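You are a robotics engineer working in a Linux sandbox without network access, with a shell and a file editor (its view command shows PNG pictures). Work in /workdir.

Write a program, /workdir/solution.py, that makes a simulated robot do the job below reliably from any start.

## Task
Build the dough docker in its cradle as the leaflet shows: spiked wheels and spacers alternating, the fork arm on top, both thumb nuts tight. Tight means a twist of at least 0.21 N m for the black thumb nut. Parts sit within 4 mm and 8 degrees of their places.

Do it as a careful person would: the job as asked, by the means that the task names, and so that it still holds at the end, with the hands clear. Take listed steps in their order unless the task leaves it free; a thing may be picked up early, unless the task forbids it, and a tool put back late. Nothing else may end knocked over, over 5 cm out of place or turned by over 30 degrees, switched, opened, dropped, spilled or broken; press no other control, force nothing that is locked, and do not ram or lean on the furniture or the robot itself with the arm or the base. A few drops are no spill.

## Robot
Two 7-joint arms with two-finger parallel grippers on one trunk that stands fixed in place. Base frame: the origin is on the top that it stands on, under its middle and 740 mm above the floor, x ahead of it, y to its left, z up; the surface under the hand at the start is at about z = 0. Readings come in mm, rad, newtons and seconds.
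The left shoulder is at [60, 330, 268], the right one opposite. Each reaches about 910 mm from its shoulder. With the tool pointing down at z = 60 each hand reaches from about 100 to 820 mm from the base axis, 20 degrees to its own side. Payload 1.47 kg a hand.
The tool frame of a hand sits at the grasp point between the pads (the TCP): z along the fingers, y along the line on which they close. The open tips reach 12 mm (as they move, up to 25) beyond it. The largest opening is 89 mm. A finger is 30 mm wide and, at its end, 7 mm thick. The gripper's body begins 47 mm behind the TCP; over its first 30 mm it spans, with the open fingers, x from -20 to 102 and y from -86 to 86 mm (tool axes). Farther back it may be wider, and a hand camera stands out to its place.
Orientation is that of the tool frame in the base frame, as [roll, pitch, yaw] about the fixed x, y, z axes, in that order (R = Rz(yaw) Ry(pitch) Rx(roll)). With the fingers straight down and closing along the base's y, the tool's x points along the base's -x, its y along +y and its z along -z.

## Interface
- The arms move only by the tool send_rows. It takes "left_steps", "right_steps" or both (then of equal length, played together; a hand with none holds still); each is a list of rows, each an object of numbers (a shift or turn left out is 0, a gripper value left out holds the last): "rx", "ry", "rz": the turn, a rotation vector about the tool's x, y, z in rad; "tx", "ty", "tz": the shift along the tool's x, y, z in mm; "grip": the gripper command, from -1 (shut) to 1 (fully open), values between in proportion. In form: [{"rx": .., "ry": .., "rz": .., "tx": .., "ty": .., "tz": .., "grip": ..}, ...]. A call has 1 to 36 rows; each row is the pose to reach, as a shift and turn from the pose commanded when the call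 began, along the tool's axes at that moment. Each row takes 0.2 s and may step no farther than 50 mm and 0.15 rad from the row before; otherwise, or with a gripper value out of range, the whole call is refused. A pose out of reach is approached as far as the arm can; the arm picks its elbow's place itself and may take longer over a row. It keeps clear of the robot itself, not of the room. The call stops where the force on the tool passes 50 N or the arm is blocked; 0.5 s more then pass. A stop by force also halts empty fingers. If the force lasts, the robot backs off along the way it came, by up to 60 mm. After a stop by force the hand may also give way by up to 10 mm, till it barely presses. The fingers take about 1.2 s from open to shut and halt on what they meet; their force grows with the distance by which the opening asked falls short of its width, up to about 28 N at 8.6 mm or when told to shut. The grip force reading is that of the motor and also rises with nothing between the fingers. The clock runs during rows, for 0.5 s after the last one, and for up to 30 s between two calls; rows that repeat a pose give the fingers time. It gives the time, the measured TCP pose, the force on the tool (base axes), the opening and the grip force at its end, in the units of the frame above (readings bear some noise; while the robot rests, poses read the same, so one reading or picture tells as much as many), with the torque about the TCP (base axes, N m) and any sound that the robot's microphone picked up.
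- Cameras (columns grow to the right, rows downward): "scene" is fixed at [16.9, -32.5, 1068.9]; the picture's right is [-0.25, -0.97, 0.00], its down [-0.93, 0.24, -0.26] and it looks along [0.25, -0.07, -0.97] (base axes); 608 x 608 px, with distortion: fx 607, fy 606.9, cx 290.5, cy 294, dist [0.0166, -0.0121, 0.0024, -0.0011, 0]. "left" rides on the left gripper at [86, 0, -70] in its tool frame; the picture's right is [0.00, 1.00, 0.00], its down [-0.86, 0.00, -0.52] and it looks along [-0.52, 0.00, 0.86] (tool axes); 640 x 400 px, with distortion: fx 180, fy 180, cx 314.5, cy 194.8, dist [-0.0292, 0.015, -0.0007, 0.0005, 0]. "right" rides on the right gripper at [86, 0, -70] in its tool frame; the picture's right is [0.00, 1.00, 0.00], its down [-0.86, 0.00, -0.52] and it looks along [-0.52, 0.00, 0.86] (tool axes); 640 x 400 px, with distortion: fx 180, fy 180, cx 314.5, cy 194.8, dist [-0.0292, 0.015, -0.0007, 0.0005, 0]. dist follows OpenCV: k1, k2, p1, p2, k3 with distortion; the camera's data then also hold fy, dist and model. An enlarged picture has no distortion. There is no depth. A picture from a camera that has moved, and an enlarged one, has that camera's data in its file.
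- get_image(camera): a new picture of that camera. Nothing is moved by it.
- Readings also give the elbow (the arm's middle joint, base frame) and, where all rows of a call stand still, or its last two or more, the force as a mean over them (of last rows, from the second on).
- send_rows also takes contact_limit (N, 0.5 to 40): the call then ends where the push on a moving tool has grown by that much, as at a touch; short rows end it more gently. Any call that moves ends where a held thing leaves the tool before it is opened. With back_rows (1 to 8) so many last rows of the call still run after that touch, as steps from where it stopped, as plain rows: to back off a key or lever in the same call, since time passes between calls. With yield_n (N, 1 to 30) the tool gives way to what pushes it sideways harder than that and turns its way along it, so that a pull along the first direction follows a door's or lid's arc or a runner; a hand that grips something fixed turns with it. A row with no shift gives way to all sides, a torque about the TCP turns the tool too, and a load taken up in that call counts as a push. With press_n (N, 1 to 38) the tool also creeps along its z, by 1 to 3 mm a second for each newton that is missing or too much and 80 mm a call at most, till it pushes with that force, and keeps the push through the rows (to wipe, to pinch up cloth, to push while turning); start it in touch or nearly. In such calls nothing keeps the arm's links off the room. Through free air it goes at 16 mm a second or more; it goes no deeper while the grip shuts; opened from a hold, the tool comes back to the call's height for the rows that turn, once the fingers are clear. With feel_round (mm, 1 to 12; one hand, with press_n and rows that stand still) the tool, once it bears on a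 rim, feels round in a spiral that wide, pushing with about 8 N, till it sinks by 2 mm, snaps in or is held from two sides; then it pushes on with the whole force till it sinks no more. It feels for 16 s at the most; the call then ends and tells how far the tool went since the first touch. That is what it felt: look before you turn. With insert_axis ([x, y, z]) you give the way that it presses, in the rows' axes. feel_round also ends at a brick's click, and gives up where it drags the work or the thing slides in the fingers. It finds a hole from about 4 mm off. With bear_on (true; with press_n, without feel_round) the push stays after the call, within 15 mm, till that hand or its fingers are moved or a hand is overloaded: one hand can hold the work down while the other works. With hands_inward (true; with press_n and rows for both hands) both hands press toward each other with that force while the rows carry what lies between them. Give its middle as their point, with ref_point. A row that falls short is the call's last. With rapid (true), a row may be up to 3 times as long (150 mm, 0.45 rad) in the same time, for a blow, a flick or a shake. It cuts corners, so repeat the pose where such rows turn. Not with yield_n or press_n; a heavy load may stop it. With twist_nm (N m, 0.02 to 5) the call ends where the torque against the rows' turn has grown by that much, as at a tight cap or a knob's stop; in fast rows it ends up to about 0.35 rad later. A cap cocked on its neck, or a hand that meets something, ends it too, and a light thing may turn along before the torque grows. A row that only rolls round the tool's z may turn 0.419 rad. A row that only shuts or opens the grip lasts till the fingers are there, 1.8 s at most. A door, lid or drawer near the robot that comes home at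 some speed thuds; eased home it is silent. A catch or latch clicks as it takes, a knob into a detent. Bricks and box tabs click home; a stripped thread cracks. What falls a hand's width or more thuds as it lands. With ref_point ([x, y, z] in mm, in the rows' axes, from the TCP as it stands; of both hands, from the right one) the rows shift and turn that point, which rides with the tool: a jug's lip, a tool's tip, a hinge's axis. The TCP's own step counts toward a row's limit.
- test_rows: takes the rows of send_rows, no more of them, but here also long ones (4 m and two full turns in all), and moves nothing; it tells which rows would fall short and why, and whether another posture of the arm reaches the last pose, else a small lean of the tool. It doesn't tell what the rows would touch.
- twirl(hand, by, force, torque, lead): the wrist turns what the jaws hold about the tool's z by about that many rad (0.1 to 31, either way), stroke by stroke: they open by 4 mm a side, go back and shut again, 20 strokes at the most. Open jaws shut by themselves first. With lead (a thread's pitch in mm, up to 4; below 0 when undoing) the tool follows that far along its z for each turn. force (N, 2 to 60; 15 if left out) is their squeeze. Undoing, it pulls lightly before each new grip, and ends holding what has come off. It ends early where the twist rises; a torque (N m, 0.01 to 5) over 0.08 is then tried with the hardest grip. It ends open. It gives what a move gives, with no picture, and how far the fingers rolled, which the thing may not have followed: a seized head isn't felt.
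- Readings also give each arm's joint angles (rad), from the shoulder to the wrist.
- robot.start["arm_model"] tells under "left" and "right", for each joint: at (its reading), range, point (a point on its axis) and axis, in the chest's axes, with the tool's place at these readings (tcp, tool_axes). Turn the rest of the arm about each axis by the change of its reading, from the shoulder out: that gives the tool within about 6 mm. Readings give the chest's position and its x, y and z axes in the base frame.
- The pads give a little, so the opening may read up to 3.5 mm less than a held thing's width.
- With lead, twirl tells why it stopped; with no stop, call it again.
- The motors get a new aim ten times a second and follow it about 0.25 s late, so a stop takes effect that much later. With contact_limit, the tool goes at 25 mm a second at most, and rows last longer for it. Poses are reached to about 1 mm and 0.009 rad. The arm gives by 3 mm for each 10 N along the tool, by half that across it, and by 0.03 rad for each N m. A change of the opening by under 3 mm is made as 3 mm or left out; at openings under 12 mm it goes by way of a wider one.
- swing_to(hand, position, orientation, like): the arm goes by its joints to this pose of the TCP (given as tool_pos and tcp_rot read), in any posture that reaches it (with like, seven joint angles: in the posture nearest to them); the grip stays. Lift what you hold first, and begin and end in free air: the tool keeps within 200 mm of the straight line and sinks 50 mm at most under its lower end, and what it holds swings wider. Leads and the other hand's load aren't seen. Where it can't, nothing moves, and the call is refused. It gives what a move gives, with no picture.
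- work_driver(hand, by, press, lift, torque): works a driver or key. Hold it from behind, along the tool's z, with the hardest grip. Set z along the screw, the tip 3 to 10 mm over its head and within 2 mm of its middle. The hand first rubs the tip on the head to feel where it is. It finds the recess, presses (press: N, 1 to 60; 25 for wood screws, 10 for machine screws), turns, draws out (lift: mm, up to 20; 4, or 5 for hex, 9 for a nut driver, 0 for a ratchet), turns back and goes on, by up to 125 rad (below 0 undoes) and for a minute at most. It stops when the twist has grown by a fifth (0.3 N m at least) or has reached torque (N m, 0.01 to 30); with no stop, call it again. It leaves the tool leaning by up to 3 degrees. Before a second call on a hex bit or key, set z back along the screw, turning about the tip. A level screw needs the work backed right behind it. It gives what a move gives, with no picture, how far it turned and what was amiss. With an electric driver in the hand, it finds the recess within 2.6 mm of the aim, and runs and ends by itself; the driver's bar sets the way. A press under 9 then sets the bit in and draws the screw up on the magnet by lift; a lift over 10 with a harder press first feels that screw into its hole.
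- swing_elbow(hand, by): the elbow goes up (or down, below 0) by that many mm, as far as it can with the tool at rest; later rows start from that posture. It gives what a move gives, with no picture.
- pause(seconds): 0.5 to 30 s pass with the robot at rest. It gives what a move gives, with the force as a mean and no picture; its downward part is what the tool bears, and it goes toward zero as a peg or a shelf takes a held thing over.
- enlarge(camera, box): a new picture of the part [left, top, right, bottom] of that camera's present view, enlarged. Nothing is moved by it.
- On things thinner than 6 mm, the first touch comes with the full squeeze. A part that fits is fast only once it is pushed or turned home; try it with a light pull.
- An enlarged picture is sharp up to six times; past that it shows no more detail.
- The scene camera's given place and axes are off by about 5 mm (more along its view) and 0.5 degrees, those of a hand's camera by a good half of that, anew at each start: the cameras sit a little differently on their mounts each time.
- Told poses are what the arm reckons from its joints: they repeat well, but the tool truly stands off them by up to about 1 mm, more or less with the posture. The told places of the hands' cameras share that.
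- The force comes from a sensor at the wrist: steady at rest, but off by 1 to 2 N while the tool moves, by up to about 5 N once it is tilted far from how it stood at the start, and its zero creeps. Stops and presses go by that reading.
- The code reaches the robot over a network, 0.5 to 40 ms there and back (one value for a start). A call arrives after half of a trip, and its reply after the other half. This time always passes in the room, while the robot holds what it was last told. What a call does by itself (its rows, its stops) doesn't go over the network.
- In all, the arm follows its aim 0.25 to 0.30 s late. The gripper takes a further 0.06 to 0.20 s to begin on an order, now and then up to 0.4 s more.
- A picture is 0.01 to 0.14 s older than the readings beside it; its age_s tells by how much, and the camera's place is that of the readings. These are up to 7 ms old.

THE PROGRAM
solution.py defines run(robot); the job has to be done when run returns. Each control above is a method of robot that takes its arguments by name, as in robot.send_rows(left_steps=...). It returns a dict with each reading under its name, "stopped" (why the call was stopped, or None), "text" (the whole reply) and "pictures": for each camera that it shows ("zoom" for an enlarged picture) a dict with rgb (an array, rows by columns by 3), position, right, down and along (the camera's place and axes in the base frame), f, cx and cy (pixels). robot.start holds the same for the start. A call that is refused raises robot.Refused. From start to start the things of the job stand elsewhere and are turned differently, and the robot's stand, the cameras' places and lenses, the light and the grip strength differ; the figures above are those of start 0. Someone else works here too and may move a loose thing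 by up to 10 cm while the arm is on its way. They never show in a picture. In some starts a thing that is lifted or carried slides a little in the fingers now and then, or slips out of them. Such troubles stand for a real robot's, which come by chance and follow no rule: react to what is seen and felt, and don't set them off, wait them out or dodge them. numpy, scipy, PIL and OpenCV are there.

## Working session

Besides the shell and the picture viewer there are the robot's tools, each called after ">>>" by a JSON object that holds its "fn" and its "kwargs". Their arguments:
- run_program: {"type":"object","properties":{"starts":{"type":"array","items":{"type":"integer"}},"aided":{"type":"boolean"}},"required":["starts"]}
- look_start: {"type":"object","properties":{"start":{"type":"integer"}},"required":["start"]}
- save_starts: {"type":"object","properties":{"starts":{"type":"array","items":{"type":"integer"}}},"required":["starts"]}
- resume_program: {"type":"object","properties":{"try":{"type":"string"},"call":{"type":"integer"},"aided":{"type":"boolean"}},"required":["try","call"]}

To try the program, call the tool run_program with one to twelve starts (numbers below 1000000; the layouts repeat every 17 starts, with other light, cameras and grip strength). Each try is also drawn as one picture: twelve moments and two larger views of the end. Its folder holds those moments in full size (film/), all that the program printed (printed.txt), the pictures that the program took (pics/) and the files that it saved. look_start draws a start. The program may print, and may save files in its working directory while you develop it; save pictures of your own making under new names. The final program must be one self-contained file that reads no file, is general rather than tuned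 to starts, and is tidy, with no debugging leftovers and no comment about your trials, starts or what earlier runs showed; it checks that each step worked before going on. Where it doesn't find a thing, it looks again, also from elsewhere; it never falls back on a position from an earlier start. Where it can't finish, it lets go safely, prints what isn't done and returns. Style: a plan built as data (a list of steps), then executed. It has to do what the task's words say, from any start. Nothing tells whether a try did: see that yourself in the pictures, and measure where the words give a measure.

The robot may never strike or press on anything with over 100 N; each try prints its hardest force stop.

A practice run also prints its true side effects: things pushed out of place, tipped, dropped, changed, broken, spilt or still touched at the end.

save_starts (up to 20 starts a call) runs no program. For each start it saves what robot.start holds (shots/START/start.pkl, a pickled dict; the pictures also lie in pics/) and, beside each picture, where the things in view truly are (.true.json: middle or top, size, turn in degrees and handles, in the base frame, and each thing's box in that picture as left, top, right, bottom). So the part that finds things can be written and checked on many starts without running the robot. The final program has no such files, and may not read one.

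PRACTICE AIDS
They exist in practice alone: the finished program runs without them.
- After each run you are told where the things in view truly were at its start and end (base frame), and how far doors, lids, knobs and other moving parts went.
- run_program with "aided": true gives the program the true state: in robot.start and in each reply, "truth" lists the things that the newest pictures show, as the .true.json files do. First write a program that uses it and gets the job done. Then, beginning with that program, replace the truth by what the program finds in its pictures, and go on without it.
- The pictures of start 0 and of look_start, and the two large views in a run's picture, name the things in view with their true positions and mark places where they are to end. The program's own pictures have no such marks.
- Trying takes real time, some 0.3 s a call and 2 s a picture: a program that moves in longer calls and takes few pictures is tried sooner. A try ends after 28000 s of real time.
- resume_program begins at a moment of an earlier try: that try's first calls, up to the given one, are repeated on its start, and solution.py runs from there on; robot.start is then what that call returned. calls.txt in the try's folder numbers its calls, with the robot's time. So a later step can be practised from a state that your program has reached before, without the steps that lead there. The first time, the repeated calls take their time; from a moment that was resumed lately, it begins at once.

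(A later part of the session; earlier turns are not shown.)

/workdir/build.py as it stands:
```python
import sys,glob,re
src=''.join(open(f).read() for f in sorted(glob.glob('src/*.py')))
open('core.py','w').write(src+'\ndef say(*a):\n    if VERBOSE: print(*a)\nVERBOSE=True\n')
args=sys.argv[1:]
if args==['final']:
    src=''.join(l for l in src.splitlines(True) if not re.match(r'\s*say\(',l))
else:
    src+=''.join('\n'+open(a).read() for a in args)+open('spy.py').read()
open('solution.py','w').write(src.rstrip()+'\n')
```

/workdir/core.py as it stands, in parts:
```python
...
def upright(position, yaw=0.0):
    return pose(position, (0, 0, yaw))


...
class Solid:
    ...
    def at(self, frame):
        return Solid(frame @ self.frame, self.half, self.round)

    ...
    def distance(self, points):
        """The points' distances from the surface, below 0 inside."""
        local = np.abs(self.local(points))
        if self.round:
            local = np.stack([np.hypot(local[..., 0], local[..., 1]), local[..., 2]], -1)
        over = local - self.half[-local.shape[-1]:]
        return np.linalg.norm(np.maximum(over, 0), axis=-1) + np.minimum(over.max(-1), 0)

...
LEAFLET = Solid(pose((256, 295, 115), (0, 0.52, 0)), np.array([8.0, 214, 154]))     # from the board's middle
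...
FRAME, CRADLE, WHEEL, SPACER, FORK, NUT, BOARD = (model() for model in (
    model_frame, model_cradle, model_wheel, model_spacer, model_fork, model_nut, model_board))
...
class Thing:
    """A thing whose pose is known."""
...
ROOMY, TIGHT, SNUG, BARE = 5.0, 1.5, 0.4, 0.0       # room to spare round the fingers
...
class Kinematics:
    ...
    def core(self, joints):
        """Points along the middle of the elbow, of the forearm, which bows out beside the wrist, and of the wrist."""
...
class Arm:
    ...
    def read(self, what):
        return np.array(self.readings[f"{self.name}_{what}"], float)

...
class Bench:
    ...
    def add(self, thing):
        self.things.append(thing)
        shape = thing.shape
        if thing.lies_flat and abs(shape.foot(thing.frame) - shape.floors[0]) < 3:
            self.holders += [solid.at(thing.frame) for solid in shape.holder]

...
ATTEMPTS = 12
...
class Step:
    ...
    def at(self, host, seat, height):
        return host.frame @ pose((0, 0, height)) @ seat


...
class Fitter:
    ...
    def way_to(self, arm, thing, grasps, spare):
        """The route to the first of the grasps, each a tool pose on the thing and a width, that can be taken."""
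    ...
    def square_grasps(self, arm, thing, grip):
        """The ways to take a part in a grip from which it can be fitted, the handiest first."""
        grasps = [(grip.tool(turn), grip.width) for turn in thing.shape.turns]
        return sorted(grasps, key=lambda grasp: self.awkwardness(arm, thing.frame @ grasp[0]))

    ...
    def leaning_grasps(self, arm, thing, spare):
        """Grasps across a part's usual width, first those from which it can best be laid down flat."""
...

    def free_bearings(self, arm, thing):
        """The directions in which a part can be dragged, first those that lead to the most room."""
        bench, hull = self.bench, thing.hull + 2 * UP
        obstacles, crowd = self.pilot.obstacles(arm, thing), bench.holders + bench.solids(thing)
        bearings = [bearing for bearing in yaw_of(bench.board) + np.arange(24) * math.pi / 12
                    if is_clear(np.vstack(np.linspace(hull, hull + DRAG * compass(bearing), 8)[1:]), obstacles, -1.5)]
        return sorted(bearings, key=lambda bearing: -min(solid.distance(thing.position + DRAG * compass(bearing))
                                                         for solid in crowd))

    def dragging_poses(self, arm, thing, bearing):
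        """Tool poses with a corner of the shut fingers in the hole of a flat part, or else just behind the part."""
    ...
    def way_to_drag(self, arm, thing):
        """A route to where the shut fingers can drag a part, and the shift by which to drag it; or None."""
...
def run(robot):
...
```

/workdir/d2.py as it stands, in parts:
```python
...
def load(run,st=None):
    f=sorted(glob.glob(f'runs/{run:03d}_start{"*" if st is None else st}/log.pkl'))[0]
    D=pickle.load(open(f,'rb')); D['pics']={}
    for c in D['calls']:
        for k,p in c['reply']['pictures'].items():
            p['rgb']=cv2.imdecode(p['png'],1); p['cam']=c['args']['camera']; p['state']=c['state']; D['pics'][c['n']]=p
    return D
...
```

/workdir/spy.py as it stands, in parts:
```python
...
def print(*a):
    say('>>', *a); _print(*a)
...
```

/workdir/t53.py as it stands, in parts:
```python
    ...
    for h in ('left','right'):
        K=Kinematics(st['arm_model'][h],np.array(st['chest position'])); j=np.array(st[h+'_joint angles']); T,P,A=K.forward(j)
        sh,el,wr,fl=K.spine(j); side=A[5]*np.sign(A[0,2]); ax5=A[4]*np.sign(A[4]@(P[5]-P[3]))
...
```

```bash
cd /workdir && cat src/f_arm.py src/g_pilot.py
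```

```text
# ---------------------------------------------------------------- the arms

FULL_OPENING, EMPTY = 88.8, 2.5
FINGER_HALF_WIDTH = 15.0
ROOMY, TIGHT, SNUG, BARE = 5.0, 1.5, 0.4, 0.0       # room to spare round the fingers
KEEP_OUT = 72.0     # the radius of a link, with the distance that the robot keeps from it
ELBOW_BENDS = (0.55, 3.08)      # from nearly stretched to where the forearm nears the shoulder
SWIVELS = (0.25, -0.25, 0.5, -0.5, 0.8, -0.8)


def tip_reach(opening):
    """How far the finger tips stand beyond the TCP; they swing on links 55 mm long."""
    return math.sqrt(55.0 ** 2 - (opening / 2 - 8.9) ** 2) - 30.0


def hand_solids(opening, spare=0.0):
    """The gripper in the tool frame. `spare` widens the fingers, and the rest by three times as much."""
    tip, inner, wide = tip_reach(opening), opening / 2, 3 * spare
    solids = [box((-24 - wide, 24 + wide), (-52 - wide, 52 + wide), (-100, -47 + wide))]
    for side in (1, -1):
        for half_width, thickness, z in ((FINGER_HALF_WIDTH, 7, (-38, 0)), (10, 13, (-45, -15)),
                                         (16, 17, (-75, -38)), (10, 42 + spare, (-95, -48))):
            solids.append(box((-half_width - spare, half_width + spare),
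                              (side * inner, side * (inner + thickness + spare)), tip + np.array(z)))
    return solids


@functools.lru_cache(None)
def hand_cloud(opening, spare=TIGHT):
    """Points on the gripper, its camera and its flange, with some room to spare."""
    behind = [box((-45, 45), (-60, 60), (-200, -100)), box((-65, -25), (-26, 26), (-128, -70)),
              box((25, 80), (-15, 15), (-140, -85)), box((62, 103), (-28, 28), (-110, -61))]
    return np.vstack([solid.skin(6) for solid in hand_solids(opening, spare)]
                     + [Solid(solid.frame, solid.half + 2 * spare).skin(8) for solid in behind])


def wrap_wrist(joints):
    return np.r_[joints[:4], wrap(joints[4:])]


class Kinematics:
    """One arm's chain of joints, from the robot's own arm model."""

    def __init__(self, model, chest):
        self.rest = np.array(model["at"])
        self.limits = np.array(model["range"])
        self.limits[3] = ELBOW_BENDS
        self.points = np.array(model["point"]) + chest
        self.axes = unit(np.array(model["axis"]))
        self.tool = pose(np.array(model["tcp"]) + chest, turn_of(np.array(model["tool_axes"]).T))
        self.shoulder = self.points[0]

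    def forward(self, joints):
        """The tool's pose, and a point on each joint's axis with that axis."""
        chain, points, axes = np.eye(4), [], []
        for point, axis, angle in zip(self.points, self.axes, joints - self.rest):
            points.append(apply(chain, point))
            axes.append(chain[:3, :3] @ axis)
            link = pose(turn=axis * angle)
            link[:3, 3] = point - link[:3, :3] @ point
            chain = chain @ link
        return chain @ self.tool, np.array(points), np.array(axes)

    def steer(self, joints, target, free=1.0):
        """The posture for a tool pose that takes the least turning of the free joints, or None."""
        for _ in range(15):
            tool, points, axes = self.forward(joints)
            spin = cv2.Rodrigues(target[:3, :3] @ tool[:3, :3].T)[0].ravel()
            error = np.r_[(target[:3, 3] - tool[:3, 3]) / 300, spin]
            if np.abs(error).max() < 5e-4:
                return joints
            jacobian = np.vstack([np.cross(axes, tool[:3, 3] - points).T / 300, axes.T]) * free
            step = free * (jacobian.T @ np.linalg.solve(jacobian @ jacobian.T + 1e-5 * np.eye(6), error))
            joints = joints + step * min(1.0, 0.5 / np.abs(step).max())
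        return None

    def postures(self, target):
        """Postures for a tool pose: with the elbow up, then with it swung ever farther to either side."""
        reach = target[:3, 3] - 247 * target[:3, 2] - self.shoulder
        if np.linalg.norm(reach) > 730:
            return
        plain = np.array([math.atan2(reach[1], reach[0]) * np.sign(self.axes[0, 2]), 0, 0, 2.0, 0, 1.2, 0])
        tool, _, axes = self.forward(plain)
        plain[6] = yaw_of(inverse(tool) @ target) * np.sign(axes[6] @ tool[:3, 2])
        plain = self.steer(plain, target, free=np.arange(7) != 2)
        if plain is None:
            return
        yield wrap_wrist(plain)
        wrist = self.forward(plain)[1][5] - self.shoulder
        axis = unit(np.array([math.hypot(*wrist[:2]), 0, wrist[2]]))
        for swivel in SWIVELS:
            upper_arm = Rotation.from_rotvec(swivel * axis) * Rotation.from_rotvec((0, plain[1], 0))
            angles = upper_arm.as_euler("ZYZ")
            if abs(angles[2]) > math.pi / 2:
                angles = wrap(angles * (1, -1, 1) + (math.pi, 0, math.pi))
            joints = self.steer(np.r_[plain[0] + angles[0], angles[1:], plain[3:]], target, free=(0.2,) * 3 + (1,) * 4)
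            if joints is not None:
                yield wrap_wrist(joints)

    def leeway(self, joints):
        """How far a posture is from the joints' ends and from a straight wrist."""
        if joints is None:
            return -math.inf
        return min(*(joints - self.limits[:, 0]), *(self.limits[:, 1] - joints), abs(joints[5]) + 0.1)

    def trace(self, joints, start, end, slack):
        """The posture after a straight move, or None if the move would leave the arm no leeway."""
        slack = min(slack, self.leeway(joints) - 0.005)
        for target in between(start, end, 35):
            joints, before = self.steer(joints, target), joints
            if self.leeway(joints) < slack or np.abs(joints - before).max() > 0.45:
                return None
        return joints

    def spine(self, joints):
        """The shoulder, the elbow, the wrist and the flange."""
        tool, points, _ = self.forward(joints)
        return np.array([points[1], points[3], points[5], apply(tool, (0, 0, -200))])

    def core(self, joints):
        """Points along the middle of the elbow, of the forearm, which bows out beside the wrist, and of the wrist."""
        tool, points, axes = self.forward(joints)
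        elbow, wrist = points[3], points[5]
        back = axes[4] * np.sign(axes[4] @ (elbow - wrist))
        bow = wrist - 40 * axes[5] * np.sign(axes[0, 2])
        return np.vstack([elbow + 25 * axes[3], elbow - 25 * axes[3], np.linspace(wrist, wrist + 300 * back, 8),
                          np.linspace(bow, bow + 120 * back, 4), apply(tool, grid([0], [0], (-200, -265)))])


class Arm:
    """One arm with its gripper and its camera."""

    def __init__(self, robot, readings, name):
        self.robot, self.readings, self.name = robot, readings, name
        self.kinematics = Kinematics(robot.start["arm_model"][name], np.array(robot.start["chest position"]))
        self.lens = robot.start["pictures"][name]
        self.mount = inverse(self.tool) @ camera_frame(self.lens)
        self.mend = np.eye(4)       # the camera's true pose in its told frame
        self.aim = self.tool        # the pose last commanded
        self.load = None            # the thing held, posed in the tool frame
        self.way_out = UP           # the direction in which the hand came down
        self.parking = self.folded(0.7)
        white = View(self.lens).colour(apply(self.tool, grid([24], np.arange(-24, 25, 3), [-54])))
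        self.balance = white.min() / white      # takes out the colour cast, going by the gripper's white body

    def folded(self, bearing):
        """A drawn-in posture, turned outward by an angle."""
        outward = np.sign(self.kinematics.shoulder[1] * self.kinematics.axes[0, 2])
        return np.array([bearing * outward, -0.85, 0.0, 2.25, 0.0, 1.74, 0.0])

    def read(self, what):
        return np.array(self.readings[f"{self.name}_{what}"], float)

    @property
    def tool(self):
        return pose(self.read("tool_pos"), Rotation.from_euler("xyz", self.read("tcp_rot")).as_rotvec())

    @property
    def joints(self):
        return self.read("joint angles")

    @property
    def roll(self):
        """How far the last joint is turned from its middle, about the tool's z."""
        tool, _, axes = self.kinematics.forward(self.joints)
        return self.joints[6] * np.sign(axes[6] @ tool[:3, 2])

    @property
    def opening(self):
        return float(np.clip(self.read("grip_width"), 0, FULL_OPENING))

    @property
    def cloud(self):
        """Points on the hand and on what it holds, in the tool frame."""
        return np.vstack([hand_cloud(round(self.opening)), *([self.load.hull] if self.load else [])])

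    @property
    def parked(self):
        return np.abs(self.joints - self.parking).max() < 0.3

    def housing(self, joints):
        """The room that the robot keeps free round the shoulder's motor, which stands out to the inner side."""
        _, points, axes = self.kinematics.forward(joints)
        side = axes[1] * np.sign(axes[0, 2])
        upper_arm = axes[2] * np.sign(axes[2] @ (points[3] - points[1]))
        return [rod(points[1] - KEEP_OUT * side, points[1] + 146 * side, KEEP_OUT),
                rod(points[1] + 75 * side, points[1] + 75 * side + 150 * upper_arm, KEEP_OUT)]

    def solids(self, joints):
        """The room that the robot keeps free round the arm in a posture."""
        spine, tool = self.kinematics.spine(joints), self.kinematics.forward(joints)[0]
        return [*(rod(start, end, KEEP_OUT) for start, end in zip(spine, spine[1:])), *self.housing(joints),
                box((-85, 128), (-108, 108), (-200, 45)).at(tool)]

    def call(self, control, aim=None, **arguments):
        """Works a control that moves the arm, takes in the readings, and tells why it stopped, if it did."""
        try:
            reply = getattr(self.robot, control)(**arguments)
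        except self.robot.Refused as refusal:
            raise NoWay(f"the {self.name} arm refused: {refusal}") from refusal
        self.readings.update(reply)
        self.aim = self.tool
        load = self.load
        if load and (self.opening < EMPTY or "left the tool" in (reply["stopped"] or "")):
            with contextlib.suppress(Trouble):
                self.open_to(load.width + 12)       # the fingers may have shut on something else
            raise Trouble(f"the {load.shape.name} slipped out of the fingers")
        if load and self.opening < load.width - 8:
            self.load = Thing(load.shape, load.frame, self.opening)
            raise Trouble(f"the {load.shape.name} slipped in the fingers")
        if aim is not None and not reply["stopped"]:
            if (np.linalg.norm(twist_between(aim, self.aim), axis=1) > (5, 0.04)).any():
                raise Trouble(f"the {self.name} hand fell short of its aim")
            self.aim = aim
        return reply["stopped"]

    def send(self, rows, aim, **options):
        return self.call("send_rows", aim, **{f"{self.name}_steps": rows}, **options)

    def can_reach(self, target):
        return self.kinematics.trace(self.joints, self.aim, target, 0.04) is not None

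    def line(self, target, pace=25.0, **options):
        """Moves straight to a pose, by about `pace` mm a row; tells why it stopped early, if it did."""
        if not self.can_reach(target):
            raise NoWay(f"the {self.name} arm cannot follow a straight line there")
        count = min(len(between(self.aim, target, pace)), 36)
        twist = twist_between(self.aim, target).ravel()
        rows = [dict(zip(("tx", "ty", "tz", "rx", "ry", "rz"), (twist * (row + 1) / count).tolist()))
                for row in range(count)]
        if level_distance(np.abs(target[:3, 3]), np.abs(self.kinematics.shoulder)) < 270:
            verdict = self.robot.test_rows(**{f"{self.name}_steps": rows})["text"]
            if "short" in verdict:
                raise NoWay(verdict)
        start, way = self.aim, target[:3, 3] - self.aim[:3, 3]
        stopped = self.send(rows, target, **options)
        if stopped:
            share = (self.tool[:3, 3] - start[:3, 3]) @ way / max(way @ way, 1e-6)
            self.aim = start @ pose(*twist.reshape(2, 3) * share)
        return stopped

    def glide(self, target):
        """Moves straight through what should be free air, ready to stop at a touch."""
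        if self.line(target, 10.0, contact_limit=7.0):
            raise Trouble(f"the {self.name} hand met something on its way")

    def swing(self, joints, target=None):
        target = self.kinematics.forward(joints)[0] if target is None else target
        orientation = Rotation.from_matrix(target[:3, :3]).as_euler("xyz")
        stopped = self.call("swing_to", target, hand=self.name, position=target[:3, 3].tolist(),
                            orientation=orientation.tolist(), like=joints.tolist())
        if stopped:
            raise Trouble(f"the {self.name} arm was stopped: {stopped}")

    def open_to(self, opening):
        self.load = None
        if abs(opening - self.opening) > 2:
            self.send([{"grip": float(np.clip(2 * opening / FULL_OPENING - 1, -1, 1))}], self.aim)

    def wide_view(self, tool):
        """What the camera would take in with the tool at that pose."""
        view = View(self.lens, screens=[solid.at(tool) for solid in hand_solids(self.opening)])
        view.frame = tool @ self.mount @ self.mend
        return view

    def look(self, points):
        """An enlarged picture that holds the given points."""
        wide = self.wide_view(self.tool)
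        pixels = wide.project(points)
        low = np.clip(np.floor(pixels.min(0)), 0, wide.size - 16)
        high = np.clip(np.ceil(pixels.max(0)), low + 16, wide.size)
        picture = self.robot.enlarge(camera=self.name, box=[int(edge) for edge in (*low, *high)])["pictures"]["zoom"]
        return View({**picture, "rgb": picture["rgb"] * self.balance}, self.mend, wide.screens)


# ---------------------------------------------------------------- what stands where

class Bench:
    """The things found so far, and what stands fixed around them."""

    def __init__(self, start, arms):
        self.arms = arms
        self.board = None
        self.things = []
        self.built = []         # what is joined to the frame, posed in the frame's axes
        self.holders = []
        scene_camera = box((-35, 35), (-35, 35), (-60, 5)).at(camera_frame(start["pictures"]["scene"]))
        self.rig = [cylinder(60, (0, 1100)), scene_camera]
        for arm in arms:
            x, y, height = arm.kinematics.shoulder
            self.rig += [cylinder(84.5, (0, 105), pose((x, y, 0))), cylinder(KEEP_OUT, (0, height), pose((x, y, 0)))]

    def all_of(self, shape):
        return [thing for thing in self.things if thing.shape is shape]

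    def the(self, shape):
        if not self.all_of(shape):
            raise Trouble(f"the {shape.name} is not to be seen")
        return self.all_of(shape)[0]

    def missing(self, shape):
        held = [arm.load for arm in self.arms if arm.load]
        return shape.count - sum(thing.shape is shape for thing in self.things + self.built + held)

    def add(self, thing):
        self.things.append(thing)
        shape = thing.shape
        if thing.lies_flat and abs(shape.foot(thing.frame) - shape.floors[0]) < 3:
            self.holders += [solid.at(thing.frame) for solid in shape.holder]

    def solids(self, *spared):
        """The room taken by the robot's stand and by all things but the spared ones."""
        frames = [thing.frame for thing in (*self.things, *spared) if thing.shape is FRAME][:1]
        joined = [Thing(part.shape, frame @ part.frame) for frame in frames for part in self.built]
        return self.rig + [solid for thing in self.things + joined if thing not in spared for solid in thing.solids]

    def screens(self, *spared):
        """What may stand between a camera and a thing."""
        return [LEAFLET.at(self.board)] + self.solids(*spared)

    def obstacles(self, *spared):
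        return [solid.at(self.board) for solid in BOARD.solids + BOARD.holder] + self.holders + self.solids(*spared)


# ---------------------------------------------------------------- getting about

CRUISE = 228.0      # the hand travels above this, clear of the finished docker
JAW_PLAY = {ROOMY: 20.0, TIGHT: 12.0, SNUG: 5.0, BARE: 0.0}     # how much wider than a part the jaws open
ELBOW_ROOM = 65.0


@dataclass
class Route:
    """A way down to a goal: straight from the top, then plumb for the last `rise` mm."""
    joints: np.ndarray
    top: np.ndarray
    goal: np.ndarray
    way_out: np.ndarray
    rise: float
    load: Thing
    opening: float


class Pilot:
    """Moves the arms about without touching anything; one works while the other is parked."""

    def __init__(self, bench):
        self.bench, self.arms = bench, bench.arms

    def other(self, arm):
        return next(other for other in self.arms if other is not arm)

    def obstacles(self, arm, *spared):
        other = self.other(arm)
        return self.bench.obstacles(*spared) + other.solids(other.parking)

    @staticmethod
    def elbow_room(arm, joints, obstacles):
        """How far the arm's core, from the elbow to the wrist, keeps from the obstacles."""
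        points = arm.kinematics.core(joints)
        return min(solid.distance(points).min() for solid in obstacles)

    def is_roomy(self, arm, joints, obstacles):
        hand = apply(arm.kinematics.forward(joints)[0], arm.cloud[::5])
        return self.elbow_room(arm, joints, obstacles) > ELBOW_ROOM and is_clear(hand, arm.housing(joints))

    def choose_parking(self):
        """Turns each arm's parking posture as far outward as the room allows."""
        obstacles = self.bench.obstacles()
        for arm, bearing in itertools.product(self.arms, np.arange(0.0, 0.75, 0.1)):
            joints = arm.folded(bearing)
            hand = apply(arm.kinematics.forward(joints)[0], hand_cloud(FULL_OPENING))
            if bearing == 0 or is_clear(hand, obstacles, 25) and self.elbow_room(arm, joints, obstacles) > 90:
                arm.parking = joints

    def postures(self, arm, tool, obstacles):
        for joints in arm.kinematics.postures(tool):
            if arm.kinematics.leeway(joints) > 0.12 and self.is_roomy(arm, joints, obstacles):
                yield joints

    def descent(self, arm, stops, obstacles):
        """The posture at the first stop that leaves the most leeway on the way through the others, or None."""
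        kinematics, best, best_leeway = arm.kinematics, None, 0.0
        for start in self.postures(arm, stops[0], obstacles):
            joints, leeway = start, kinematics.leeway(start)
            for here, there in zip(stops, stops[1:]):
                joints = None if joints is None else kinematics.trace(joints, here, there, 0.08)
                leeway = min(leeway, kinematics.leeway(joints))
            if leeway > best_leeway + 0.04 and self.is_roomy(arm, joints, obstacles):
                best, best_leeway = start, leeway
            if best_leeway > 0.35:
                break
        return best

    def route(self, arm, goal, load, spare, rise=25.0, spared=()):
        """A route on which the hand, open or shut on a load, gets to a pose and away again, or None."""
        obstacles = [solid for solid in self.obstacles(arm, *spared)
                     if solid.frame[2, 3] > CRUISE or solid.distance(goal[:3, 3]) < 300 or solid.half.max() > 150]
        opening = load.width + JAW_PLAY[spare]
        hand = np.vstack([hand_cloud(width, spare) for width in (load.width, opening)])
        near = shifted(goal, rise * UP)
        if not all(is_clear(apply(tool, hand), obstacles) for tool in between(near, goal, 12)[::-1]):
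            return None
        climb, cloud = max(CRUISE - apply(near, hand)[:, 2].min(), 30), np.vstack([hand, load.hull])
        for way_out in (UP, -goal[:3, 2])[:1 if goal[2, 2] < -0.99 else 2]:
            top = shifted(near, way_out * climb / way_out[2])
            joints = self.descent(arm, (top, near, goal), obstacles)
            if joints is not None and all(is_clear(apply(tool, cloud), obstacles) for tool in between(near, top, 20)):
                return Route(joints, top, goal, way_out, rise, load, opening)
        return None

    def swing_clear(self, arm, start, end):
        other = self.other(arm)
        obstacles = self.bench.obstacles() + other.solids(other.joints)
        hand, cloud = hand_cloud(round(arm.opening))[::5], arm.cloud[::3]
        least = min(ELBOW_ROOM, self.elbow_room(arm, start, obstacles)) - 3
        for joints in np.linspace(start, end, 3 + int(np.abs(end - start).max() / 0.12))[1:-1]:
            tool = arm.kinematics.forward(joints)[0]
            if not (apply(tool, hand)[:, 2].min() > CRUISE - 30 and is_clear(apply(tool, cloud), obstacles, 4)
                    and self.elbow_room(arm, joints, obstacles) > least):
                return False
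        return True

    def swing(self, arm, joints, target=None):
        """Swings an arm to a posture, directly or by way of higher ones."""
        def raised(posture):
            return posture - (0, 0.3, 0, 0, 0, -0.3, 0)

        ends = arm.joints, joints
        drawn_in = [np.r_[posture[0], arm.parking[1:6], posture[6]] for posture in ends]
        for stops in ([], [raised(np.mean(ends, axis=0))], [*map(raised, ends)], drawn_in, [arm.parking]):
            way = [arm.joints, *stops, joints]
            if all(self.swing_clear(arm, start, end) for start, end in zip(way, way[1:])):
                with contextlib.suppress(NoWay):
                    for stop in stops:
                        arm.swing(stop)
                    arm.swing(joints, target)
                    return
        raise NoWay(f"the {arm.name} arm has no clear way there")

    def climb(self, arm, ways, most, move):
        """Moves the hand toward cruising height by the first of the ways that the arm can follow."""
        height = CRUISE - apply(arm.aim, hand_cloud(round(arm.opening)))[:, 2].min()
        if height < 8:
            return
        for way in ways:
            with contextlib.suppress(NoWay):
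                if move(shifted(arm.aim, way * min(height, most) / way[2])):
                    raise Trouble(f"the {arm.name} hand is held back")
                return
        raise NoWay(f"the {arm.name} hand has no way up")

    def rise(self, arm):
        """Takes the hand up to cruising height: plumb at first, then the way it came down."""
        inward = unit((arm.kinematics.shoulder - arm.aim[:3, 3]) * (1, 1, 0))
        ways = [UP, *(UP + 0.4 * inward @ upright(0, k * math.pi / 2)[:3, :3] for k in (0, 2, 1, 3))]
        self.climb(arm, ways, 25.0, arm.glide)
        self.climb(arm, [arm.way_out, *ways], math.inf, arm.line)
        arm.way_out = UP

    def park(self, arm):
        if not arm.parked:
            self.rise(arm)
            self.swing(arm, arm.parking)

    def travel(self, arm, joints, target, way_out=UP):
        self.park(self.other(arm))
        self.rise(arm)
        self.swing(arm, joints, target)
        arm.way_out = way_out

    def go_and_see(self, points, screens, arms, eyes=(), heading=None, height=255.0):
        """Takes a camera to where it sees the points well, from another side than the given eyes do.
        Returns its arm, or None if there is no such place."""
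        middle = points.mean(0)
        points = points[::max(len(points) // 60, 1)]
        screens = [solid for solid in screens if solid.distance(middle) < 350]
        options = []
        for arm, bearing, (ahead, aside) in itertools.product(
                arms, np.arange(12) * math.pi / 6 + (heading or 0.0),
                ((110, 0), (40, 0), (170, 0), (90, 110), (90, -110), (230, 0))):
            tool = tool_pose(apply(upright(middle * (1, 1, 0), bearing), (86 - ahead, aside, height)), bearing)
            distance = level_distance(tool[:3, 3], arm.kinematics.shoulder)
            if not 165 < distance < 690 or tool[0, 3] < 100:
                continue
            view = arm.wide_view(tool).behind(screens)
            likeness = max((unit(eye - middle) @ unit(view.eye - middle) for eye in eyes), default=0.0)
            turn = abs(wrap(bearing - (heading_of(arm.tool) if heading is None else heading)))
            options.append((10 * (1 - view.shows(points).mean()) + 20 * max(likeness - 0.84, 0)
                            + np.linalg.norm(view.eye - middle) / 60 + distance / 400 + arm.parked
                            + 3 * bool(arm.load) + turn * (0.15 if heading is None else 2), arm, tool))
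        for _, arm, tool in sorted(options, key=lambda option: option[0]):
            obstacles = self.obstacles(arm)
            if is_clear(apply(tool, arm.cloud), obstacles, 15):
                for joints in self.postures(arm, tool, obstacles):
                    with contextlib.suppress(NoWay):
                        self.travel(arm, joints, tool)
                        return arm
        return None
```

```bash
cd /workdir && cat src/h_scout.py; cat spy.py; cat fixture.py
```

```text
# ---------------------------------------------------------------- finding things

KINDS = (CRADLE, FRAME, WHEEL, SPACER, FORK, NUT)
TILE = grid(np.linspace(-150, 150, 5), np.linspace(-160, 160, 5), [0])


class Scout:
    """Finds the things with the hands' cameras and keeps the bench's knowledge of them fresh."""

    def __init__(self, robot, bench, pilot):
        self.robot, self.bench, self.pilot = robot, bench, pilot
        self.surveyed = False

    def look(self, arm, thing, points=None, margin=16.0):
        """A view of a thing from where the hand is, framing all of it or just some points."""
        points = thing.hull if points is None else points
        around = points[::5, None] + margin * compass(np.arange(4) * math.pi / 2)
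        return arm.look(around.reshape(-1, 3)).behind(self.bench.screens(thing))

    def views_of(self, thing):
        """Goes to see a thing from two sides, as far as that can be done."""
        views, arms = [], self.bench.arms
        for _ in range(2):
            arm = self.pilot.go_and_see(thing.hull, self.bench.screens(thing), arms, [view.eye for view in views])
            if arm:
                views.append(self.look(arm, thing))
                arms = [arm]
        return views

    def tiles(self, middles):
        """Goes to see the area round each point; returns the arm, its view and the area for each."""
        tiles = []
        for middle in middles:
            area = apply(upright((*middle[:2], BOARD_TOP), yaw_of(self.bench.board)), TILE)
            arm = self.pilot.go_and_see(area, self.bench.screens(), self.bench.arms, height=290.0)
            if arm:
                tiles.append((arm, arm.look(area), area))
        return tiles

    def sweep(self, rows=(-110, 90), columns=(-375, -125, 125, 375)):
        """Tiles over the whole board and the top around it."""
        middles = [(x, y, 0) for index, y in enumerate(columns) for x in rows[::(-1) ** index]]
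        return self.tiles(apply(self.bench.board, middles))

    def hints(self, shape, sightings, flat_only):
        """Poses at which a shape seems to lie among the spots seen, the likeliest first."""
        found = []
        for spot, view in sightings:
            if all(level_distance(thing.position, spot[:3, 3]) > shape.size for thing in self.bench.all_of(shape)):
                score, frame = recognise(shape, spot, [view], flat_only=flat_only)
                if score > (SURE if flat_only else HINT):
                    found.append(((score - HINT) * view.shows(apply(frame, shape.hull)).mean() ** 2, frame))
        say('hints', shape.name, flat_only, [(round(s, 2), f[:3, 3].round().tolist()) for s, f in sorted(found, key=lambda e: -e[0])][:14])
        return [frame for _, frame in sorted(found, key=lambda entry: -entry[0])]

    def sightings(self, shape, tiles):
        """The spots in the tiles at which a shape may lie, even on top of a small part, each with its view."""
        small = [thing for thing in self.bench.things if thing.shape not in (shape, FRAME, CRADLE)]
        return [(spot, view.behind(self.bench.screens(Thing(shape, spot)))) for _, view, area in tiles
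                for spot in spots(shape, view.behind(self.bench.screens(*small)), area)]

    def examine(self, shape, guess):
        """Looks at a likely place from two sides; returns the support and the pose that the shape has there."""
        views = self.views_of(Thing(shape, guess))
        if not views:
            return 0.0, guess
        score, frame = recognise(shape, guess, views, radius=12)
        score *= min(np.mean([view.shows(apply(frame, shape.hull)) for view in views]) / 0.65, 1)
        say('EXAMINE', shape.name, round(score, 2), frame[:3, 3], 'yaw %.1f tilt %.1f' % (math.degrees(yaw_of(frame)), math.degrees(tilt_of(frame))))
        return score, frame

    def note(self, shape, score, frame):
        if score > SURE and shape.has_room(frame, self.bench.solids()) and self.bench.missing(shape) > 0:
            self.bench.add(Thing(shape, frame))

    def find(self, shape, tiles):
        """Examines the places where the tiles seem to show a shape, until none of its kind is missing.
        A doubtful find counts only if no better one turns up."""
        tried, doubtful, sightings = [], [], self.sightings(shape, tiles)
        weights = ((1,), (5 * (shape.size > 100),))
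        for flat_only in (True, False):
            for guess in self.hints(shape, sightings, flat_only):
                is_new = all(np.linalg.norm(twist_between(other, guess) * weights) > 12 for other in tried)
                if is_new and shape.has_room(guess, self.bench.solids()):
                    tried.append(guess)
                    score, frame = self.examine(shape, guess)
                    if score > CLEAR or score > SURE and tilt_of(frame) < 0.05 and abs(shape.gap(frame)) < 4:
                        self.note(shape, score, frame)
                    else:
                        doubtful.append((score, frame))
                if self.bench.missing(shape) <= 0:
                    return
        for score, frame in sorted(doubtful, key=lambda entry: -entry[0]):
            self.note(shape, score, frame)

    def search(self, *rounds):
        """Looks for whatever is missing: in the given rounds of tiles, then all over from two sets of viewpoints."""
        for take_tiles in (*rounds, lambda: self.sweep((-210, -10, 170), (-480, -240, 0, 240, 480)), self.sweep):
            wanted = [shape for shape in KINDS if self.bench.missing(shape) > 0]
            if wanted:
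                tiles = take_tiles()
                for shape in wanted:
                    self.find(shape, tiles)

    def search_near(self, place):
        self.search(lambda: self.tiles([place]), self.sweep)

    def calibrate(self, arm, guess):
        """Works out how the hand's camera truly sits, from six views of the cradle; returns the cradle's pose."""
        cradle, views, fits = Thing(CRADLE, guess), [], []
        for index in range(6):
            if self.pilot.go_and_see(cradle.hull, self.bench.rig, [arm], [view.eye for view in views[-1:]],
                                     heading=index * math.pi / 3, height=(255.0, 330.0)[index % 2]):
                views.append(self.look(arm, cradle))
        for turn in (0, math.pi):
            copies = [copy.copy(view) for view in views]
            level = upright((*guess[:2, 3], BOARD_TOP - CRADLE.foot(np.eye(4))), yaw_of(guess) + turn)
            frame, mend = fit(CRADLE, level, copies, LYING * (1, 1, 0, 1, 1, 1), 8.0, CAMERA_PLAY)
            fits.append((support(CRADLE, frame, copies), frame, mend))
        score, frame, mend = max(fits, key=lambda entry: entry[0])
        say('CALIBRATE', arm.name, [round(f[0], 2) for f in fits], frame[:3, 3], 'tilt %.2f' % math.degrees(tilt_of(frame)), mend[:3, 3], np.degrees(turn_of(mend)))
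        if score < SURE + 0.1:
            raise Trouble(f"the {arm.name} camera's views of the cradle do not agree")
        arm.mend = arm.mend @ mend
        return frame

    def level(self):
        """Corrects the cameras' heights, so that the things that lie flat rest on their floors."""
        gaps = [thing.shape.gap(upright(thing.position)) for thing in self.bench.things if tilt_of(thing.frame) < 0.05]
        gap = float(np.median(gaps + [0.0]))
        say('LEVEL', gap, np.array(gaps))
        for item in self.bench.things + self.bench.holders:
            item.frame = shifted(item.frame, -gap * UP)
        for arm in self.bench.arms:
            arm.mend = inverse(arm.mount) @ pose((0, 0, gap)) @ arm.mount @ arm.mend

    def find_board(self):
        """The board's pose. While too little of it shows, the hands turn their cameras another way."""
        views = []
        for turn, enough in ((0.0, 0.58), (1.2, 0.5), (1.2, 0.3)):
            for arm in self.bench.arms if turn else ():
                with contextlib.suppress(NoWay):
                    arm.glide(arm.aim @ upright(0, -math.copysign(turn, arm.roll)))
            views += [View(self.robot.get_image(camera=camera)["pictures"][camera])
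                      for camera in ("scene", "left", "right")]
            share, board = board_pose(views)
            say('BROWN', share, board[:3, 3])
            if share > enough:
                return board
        raise Trouble("the board is not to be seen")

    def survey(self):
        """Finds the board, tunes both cameras and finds all the things."""
        bench = self.bench
        bench.things, bench.holders = [], []
        for arm in bench.arms:
            arm.mend = np.eye(4)
        bench.board = self.find_board()
        self.pilot.choose_parking()
        tiles = self.sweep()
        guesses = self.hints(CRADLE, self.sightings(CRADLE, tiles), flat_only=False)
        if not guesses:
            raise Trouble("the cradle is not to be seen")
        for arm in sorted(bench.arms, key=lambda arm: arm.parked):
            guesses[0] = self.calibrate(arm, guesses[0])
        bench.add(Thing(CRADLE, guesses[0]))
        for arm, view, _ in tiles:
            view.frame = view.frame @ arm.mend
        bench.board = fit(BOARD, bench.board, [view.behind(bench.rig) for _, view, _ in tiles], BOARD_PLAY, 25)[0]
        say('BOARD', bench.board[:3, 3], math.degrees(yaw_of(bench.board)))
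        self.search(lambda: tiles)
        self.level()
        self.surveyed = True

    def follow(self, thing, views):
        """Refines a thing's pose from the views, and forgets the thing if it is not in the last that shows it well."""
        frame = best_match(thing.shape, [thing.frame], level_shifts(6), views, SETTLED)[1]
        witness = max(views[::-1], key=lambda view: min(view.outline(thing.shape, frame)[2].mean(), 0.25))
        say('follow', thing.shape.name, round(support(thing.shape, frame, [witness]), 2), frame[:3, 3], 'by', frame[:3, 3] - thing.position, np.degrees(twist_between(thing.frame, frame)[1]))
        if support(thing.shape, frame, [witness]) < (FAIR if witness is views[0] else HINT):
            self.bench.things.remove(thing)
            raise Trouble(f"the {thing.shape.name} is no longer where it was")
        thing.frame = frame



# ======== development recorder
import pickle as _pickle, time as _time, traceback as _tb, os as _os
np.set_printoptions(precision=2, suppress=True, linewidth=200)
_LOG = []
_OUT = []
_T = {}
def say(*a):
    _OUT.append(' '.join(str(x) for x in a))
class Spy:
    def __init__(s, robot):
        s._r = robot; s.start = robot.start; s.Refused = robot.Refused; s.n = 0; s.state = dict(robot.start)
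        if 'left' not in robot.start['pictures']:
            s.start = dict(robot.start); s.start['pictures'] = {c: robot.get_image(camera=c)['pictures'][c] for c in ('left', 'right', 'scene')}; s.n = 3
    def __getattr__(s, name):
        def call(**kw):
            t0 = _time.time()
            try: r = getattr(s._r, name)(**kw)
            except s.Refused as e:
                say('REFUSED', name, e); raise
            s.n += 1; _T[name] = _T.get(name, 0) + _time.time() - t0
            s.state.update(r)
            rec = {k: v for k, v in r.items() if k != 'pictures'}
            rec['pictures'] = {c: {k: v for k, v in p.items() if k != 'rgb'} for c, p in r.get('pictures', {}).items()}
            for c, p in r.get('pictures', {}).items(): rec['pictures'][c]['png'] = cv2.imencode('.png', p['rgb'])[1]
            _LOG.append(dict(n=s.n, call=name, args=kw, reply=rec, state={k: v for k, v in s.state.items() if k not in ('pictures', 'text', 'truth', 'arm_model')}))
            h = kw.get('hand') or ('left' if 'left_steps' in kw else 'right')
            if 't' in r:
                opts = {k: v for k, v in kw.items() if not k.endswith('steps') and k not in ('hand', 'like', 'position', 'orientation')}
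                extra = [l for l in r['text'].split('\n') if not l.startswith(('t:', 'left_', 'right_', 'chest', 'left joints allow', 'right joints allow'))]
                say('#%d %.0fs %s %s' % (s.n, r['t'], name[:5], h[0]), opts or '', r[h + '_tool_pos'], 'F', r[h + '_wrist_force'], 'M', r[h + '_moment'], 'w', r[h + '_grip_width'], r[h + '_grasp_force'], *extra)
            else: say('#%d %s' % (s.n, name), kw.get('camera', ''), r['text'][:200] if name == 'test_rows' else '')
            return r
        return call
_real_run = run
_print = print
def print(*a):
    say('>>', *a); _print(*a)
def run(robot):
    spy = Spy(robot); t0 = _time.time()
    try: _real_run(spy)
    except Exception:
        say(_tb.format_exc()); _print(_tb.format_exc()[-700:])
    finally:
        say('TIME', round(_time.time() - t0), {k: round(v) for k, v in _T.items()}, 'cpu', round(_time.process_time()), 'MB', __import__('resource').getrusage(0).ru_maxrss // 1000, _time.ctime(t0))
        start = dict(spy.start)
        _pickle.dump(dict(start=start, calls=_LOG), open('log.pkl', 'wb'))
        open('trace.txt', 'w').write('\n'.join(_OUT) + '\n')
# python3 fixture.py RUN START CALL FRAME_YAW_DEG NSTEPS ['extra code'] -> e_res.py: dev run() that carries on from that call
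import re,sys,math,numpy as np
run,st,call=map(int,sys.argv[1:4]); yaw=float(sys.argv[4]); steps=int(sys.argv[5]); extra=sys.argv[6] if len(sys.argv)>6 else 'pass'
num=lambda s:[float(x) for x in re.findall(r'-?\d+\.?\d*(?:e-?\d+)?',s)]
K={'spiked':'WHEEL','spacer':'SPACER','thumb':'NUT','fork':'FORK','frame':'FRAME'}
mend={};things=[];first=[];built=0;level=None
for l in open(f'runs/{run:03d}_start{st}/trace.txt'):
    if l.startswith(f'#{call+1} '): break
    v=num(l); w=l.split()
    if l.startswith('CALIBRATE'): mend[w[1]]=(v[6:9],v[9:12])
    if l.startswith('BOARD'): board=v
    if l.startswith('LEVEL'):
        level=v[0]
        for t in things: t[1][2]-=level
        first=list(things)
    if l.startswith('EXAMINE') and v[0]>.58 and w[1] in K: things.append((K[w[1]],v[1:4],v[4]))
    if l.startswith('PICK'): things.remove(min((t for t in things if t[0]==K[w[2]]),key=lambda t:math.dist(t[1],v[:3])))
    if l.startswith('follow frame'): frame=v[1:4]
    if l.startswith('CHECK'): built+=1
open('e_res.py','w').write(f'''
def run(robot):
    readings = dict(robot.start)
    bench = Bench(robot.start, [Arm(robot, readings, name) for name in ("right", "left")])
    pilot = Pilot(bench); scout = Scout(robot, bench, pilot); fitter = Fitter(bench, pilot, scout)
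    bench.board = upright({board[:3]}, math.radians({board[3]})); pilot.choose_parking(); scout.surveyed = True
    for arm in bench.arms:
        p, r = {mend}[arm.name]
        arm.mend = inverse(arm.mount) @ pose((0, 0, {level})) @ arm.mount @ pose(p, np.radians(r))
    for name, p, yaw in {first}: bench.add(Thing(globals()[name], upright(p, math.radians(yaw))))
    bench.things = [Thing(globals()[name], upright(p, math.radians(yaw))) for name, p, yaw in {things}]
    bench.things.append(Thing(FRAME, upright({frame}, math.radians({yaw})))); bench.built.append(Thing(CRADLE, pose(FOOT)))
    plan = make_plan()
    for step in plan[1:{built}]: bench.built.append(Thing(step.shape, step.seat))
    {extra}
    global ATTEMPTS; ATTEMPTS = 4
    fitter.take_stock()
    for step in plan[{built}:{built+steps}]: print(step.words, fitter.accomplish(step))
    fitter.withdraw()
''')
print(built,things)
```

```bash
cd /workdir && cat e_res.py; sed -n 1,40p t12.py
```

```text
def run(robot):
    readings = dict(robot.start)
    bench = Bench(robot.start, [Arm(robot, readings, name) for name in ("right", "left")])
    pilot = Pilot(bench); scout = Scout(robot, bench, pilot); fitter = Fitter(bench, pilot, scout)
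    bench.board = upright([304.46, -171.26, 14.0], math.radians(-0.0977127977124687)); pilot.choose_parking(); scout.surveyed = True
    for arm in bench.arms:
        p, r = {'right': ([-1.31, -0.66, -1.77], [-0.07, -0.01, 0.05]), 'left': ([-0.57, -1.93, 1.42], [-0.09, -0.14, 0.07])}[arm.name]
        arm.mend = inverse(arm.mount) @ pose((0, 0, 0.1576825417200176)) @ arm.mount @ pose(p, np.radians(r))
    for name, p, yaw in [('FRAME', [420.02, -465.36, 18.092317458279982], -90.0), ('WHEEL', [404.9, 107.94, 30.72231745827998], -0.0), ('WHEEL', [404.98, 196.04, 30.912317458279983], -0.0), ('WHEEL', [224.99, 19.94, 31.06231745827998], -0.0), ('WHEEL', [405.02, 19.9, 30.702317458279982], -0.0), ('WHEEL', [314.93, 108.12, 31.06231745827998], -0.0), ('WHEEL', [315.03, 20.07, 31.002317458279983], -0.1), ('SPACER', [214.05, -426.95, 18.752317458279983], -0.0), ('SPACER', [288.98, -425.77, 18.002317458279983], 0.0), ('SPACER', [309.06, -541.14, 18.67231745827998], 0.0), ('SPACER', [172.86, -379.02, 18.662317458279983], -0.0), ('SPACER', [388.23, -314.06, 18.252317458279983], -0.0), ('SPACER', [193.06, -481.08, 18.38231745827998], -0.0), ('FORK', [361.0, -460.08, 28.13231745827998], 90.0), ('NUT', [162.89, 223.69, 22.692317458279984], 0.0), ('NUT', [213.95, 197.7, 23.13231745827998], -0.0), ('WHEEL', [315.5, 195.9, 31.772317458279982], -0.1)]: bench.add(Thing(globals()[name], upright(p, math.radians(yaw))))
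    bench.things = [Thing(globals()[name], upright(p, math.radians(yaw))) for name, p, yaw in [('WHEEL', [404.9, 107.94, 30.72231745827998], -0.0), ('WHEEL', [404.98, 196.04, 30.912317458279983], -0.0), ('SPACER', [214.05, -426.95, 18.752317458279983], -0.0), ('SPACER', [172.86, -379.02, 18.662317458279983], -0.0), ('SPACER', [193.06, -481.08, 18.38231745827998], -0.0), ('FORK', [361.0, -460.08, 28.13231745827998], 90.0), ('NUT', [162.89, 223.69, 22.692317458279984], 0.0), ('NUT', [213.95, 197.7, 23.13231745827998], -0.0), ('WHEEL', [315.5, 195.9, 31.772317458279982], -0.1)]]
    bench.things.append(Thing(FRAME, upright([303.33, -184.14, 22.8], math.radians(177.2)))); bench.built.append(Thing(CRADLE, pose(FOOT)))
    plan = make_plan()
    for step in plan[1:7]: bench.built.append(Thing(step.shape, step.seat))
    ws = bench.all_of(WHEEL); bench.holders += [s for w in ws for s in w.solids]; bench.things = [t for t in bench.things if t not in ws]; WHEEL.count -= len(ws)
    global ATTEMPTS; ATTEMPTS = 4
    fitter.take_stock()
    for step in plan[7:8]: print(step.words, fitter.accomplish(step))
    fitter.withdraw()
# offline planning check with true poses
from d2 import *
import sys,time
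class R:
    Refused=KeyError
    def __init__(s,st): s.start=st
names={'docker cradle':CRADLE,'docker frame':FRAME,'spiked wheel':WHEEL,'spacer':SPACER,'fork arm':FORK}
def world(i):
    st=start(i); r=R(st); rd=dict(st)
    bench=Bench(st,[Arm(r,rd,n) for n in ('right','left')]); pilot=Pilot(bench); f=Fitter(bench,pilot,None)
    bench.board=upright(F(i)*(1,1,0)+(-115,293,14)); pilot.choose_parking()
    for t in truth(i):
        sh=names.get(t['name']) or (NUT if 'nut' in t['name'] else None)
        if sh is None: continue
        P=upright(t['centre'],math.radians(t.get('yaw') or 0))
        if sh is CRADLE: P=P@pose((-34.8,0,-32.5))
        if sh is FRAME: P=P@pose((0,0,-77.3))
        if t.get('tilt',0)>5: P=pose(t['centre'],(0,-math.radians(t['tilt']),0))
        bench.add(Thing(sh,P))
    return bench,pilot,f
if __name__=='__main__':
  for i in map(int,sys.argv[1:]) if sys.argv[1:] else range(17):
    t0=time.time(); bench,pilot,f=world(i); plan=make_plan(); out=[]
    print(i,'park',[round(a.parking[0],1) for a in bench.arms],'cradle',bench.the(CRADLE).position.round(),round(math.degrees(yaw_of(bench.the(CRADLE).frame))),{s.name:bench.missing(s) for s in KINDS if bench.missing(s)})
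    for step in plan:
        sh=step.shape
        takers=[(a,st) for st in sh.grips for a in bench.arms if f.way_in(a,step,Thing(sh,inverse(st.tool()),st.width))]
        parts=bench.all_of(sh); s=''.join(sorted({a.name[0] for a,_ in takers})) or 'NONE'
        got=None
        for spare,part,(arm,st) in itertools.product((ROOMY,TIGHT),parts,takers):
            part.frame=righted(part)
            if f.way_to(arm,part,f.square_grasps(arm,part,st),spare): got=part; s+=':'+arm.name[0].upper()+('' if spare==ROOMY else 't')+(str(sh.grips.index(st)) if st!=sh.grips[0] else ''); break
        if not got and parts:
            got=parts[0]; a,h,g=next(((a,h,g) for g,sp in ((f.leaning_grasps,TIGHT),(f.leaning_grasps,SNUG)) for a in sorted(bench.arms,key=lambda a:level_distance(a.kinematics.shoulder,got.position)) for h in [f.way_to(a,got,g(a,got,sp),sp)] if h),(None,None,None)); s+=':'+(a.name[0]+g.__name__[0].upper()+'%.0f%s'%(math.degrees(math.asin(h.goal[2,0])),h.load.frame[:3,3].round(1))+('' if f.way_down(a,h.load,takers[0][0]) else 'NOLAY') if h else 'NOHOLD')
        if got: bench.things.remove(got)
        if sh is FRAME:
            c=bench.the(CRADLE); bench.things.remove(c); bench.things.append(Thing(FRAME,c.frame@SEAT)); bench.built.append(Thing(CRADLE,inverse(SEAT)))
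        else: bench.built.append(Thing(sh,step.seat))
        out.append(s)
    print('   ',' | '.join(out),'%.0fs'%(time.time()-t0),flush=True)
```

```bash
cd /workdir && python3 build.py && cat > t67.py <<'EOF'
# how many fallen parts near the leaflet / elsewhere have a plan?
import pickle,sys,time,re
from core import *
import core
core.VERBOSE=False
L=pickle.load(open('runs/042_start148/log.pkl','rb')); st=L['start']
class R:
    Refused=KeyError
    start=st
robot=R()
src=open('e_res.py').read().split('    global ATTEMPTS')[0].replace('def run(robot):','def mk(robot):').replace('; WHEEL.count -= len(ws)','')+'    return bench,pilot,fitter,plan\n'
exec(src)
bench,pilot,f,plan=mk(robot)
for a in bench.arms: a.readings[a.name+'_joint angles']=a.parking
w=Thing(WHEEL,upright((502.64,-116.76,5),0.1)); bench.add(w)
for arm in bench.arms:
    t0=time.time()
    print(arm.name,'square',[bool(f.way_to(arm,w,f.square_grasps(arm,w,g),sp)) for g in WHEEL.grips for sp in (TIGHT,SNUG)])
    for sp in (TIGHT,SNUG):
        g=f.leaning_grasps(arm,w,sp); print(' leaning',len(g),bool(f.way_to(arm,w,g,sp)))
    b=f.free_bearings(arm,w); print(' bearings',np.degrees(b).round())
    print(' poses',[len(f.dragging_poses(arm,w,x)) for x in b[:4]], bool(f.way_to_drag(arm,w)),time.time()-t0)
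print(LEAFLET.at(bench.board).distance(w.hull).min(), LEAFLET.at(bench.board).distance(w.position))
EOF
OMP_NUM_THREADS=1 python3 t67.py
```

```text
right square [False, False, False, False]
 leaning 4 False
 leaning 4 False
 bearings [ -0. 345. 330. 315. 300. 285. 270.]
 poses [58, 60, 60, 60] False 21.7835590839386
left square [False, False, False, False]
 leaning 4 False
 leaning 4 False
 bearings [ -0. 345. 330. 315. 300. 285. 270.]
 poses [46, 51, 56, 57] False 23.172095775604248
-0.6422790010021231 26.376335013384764
```

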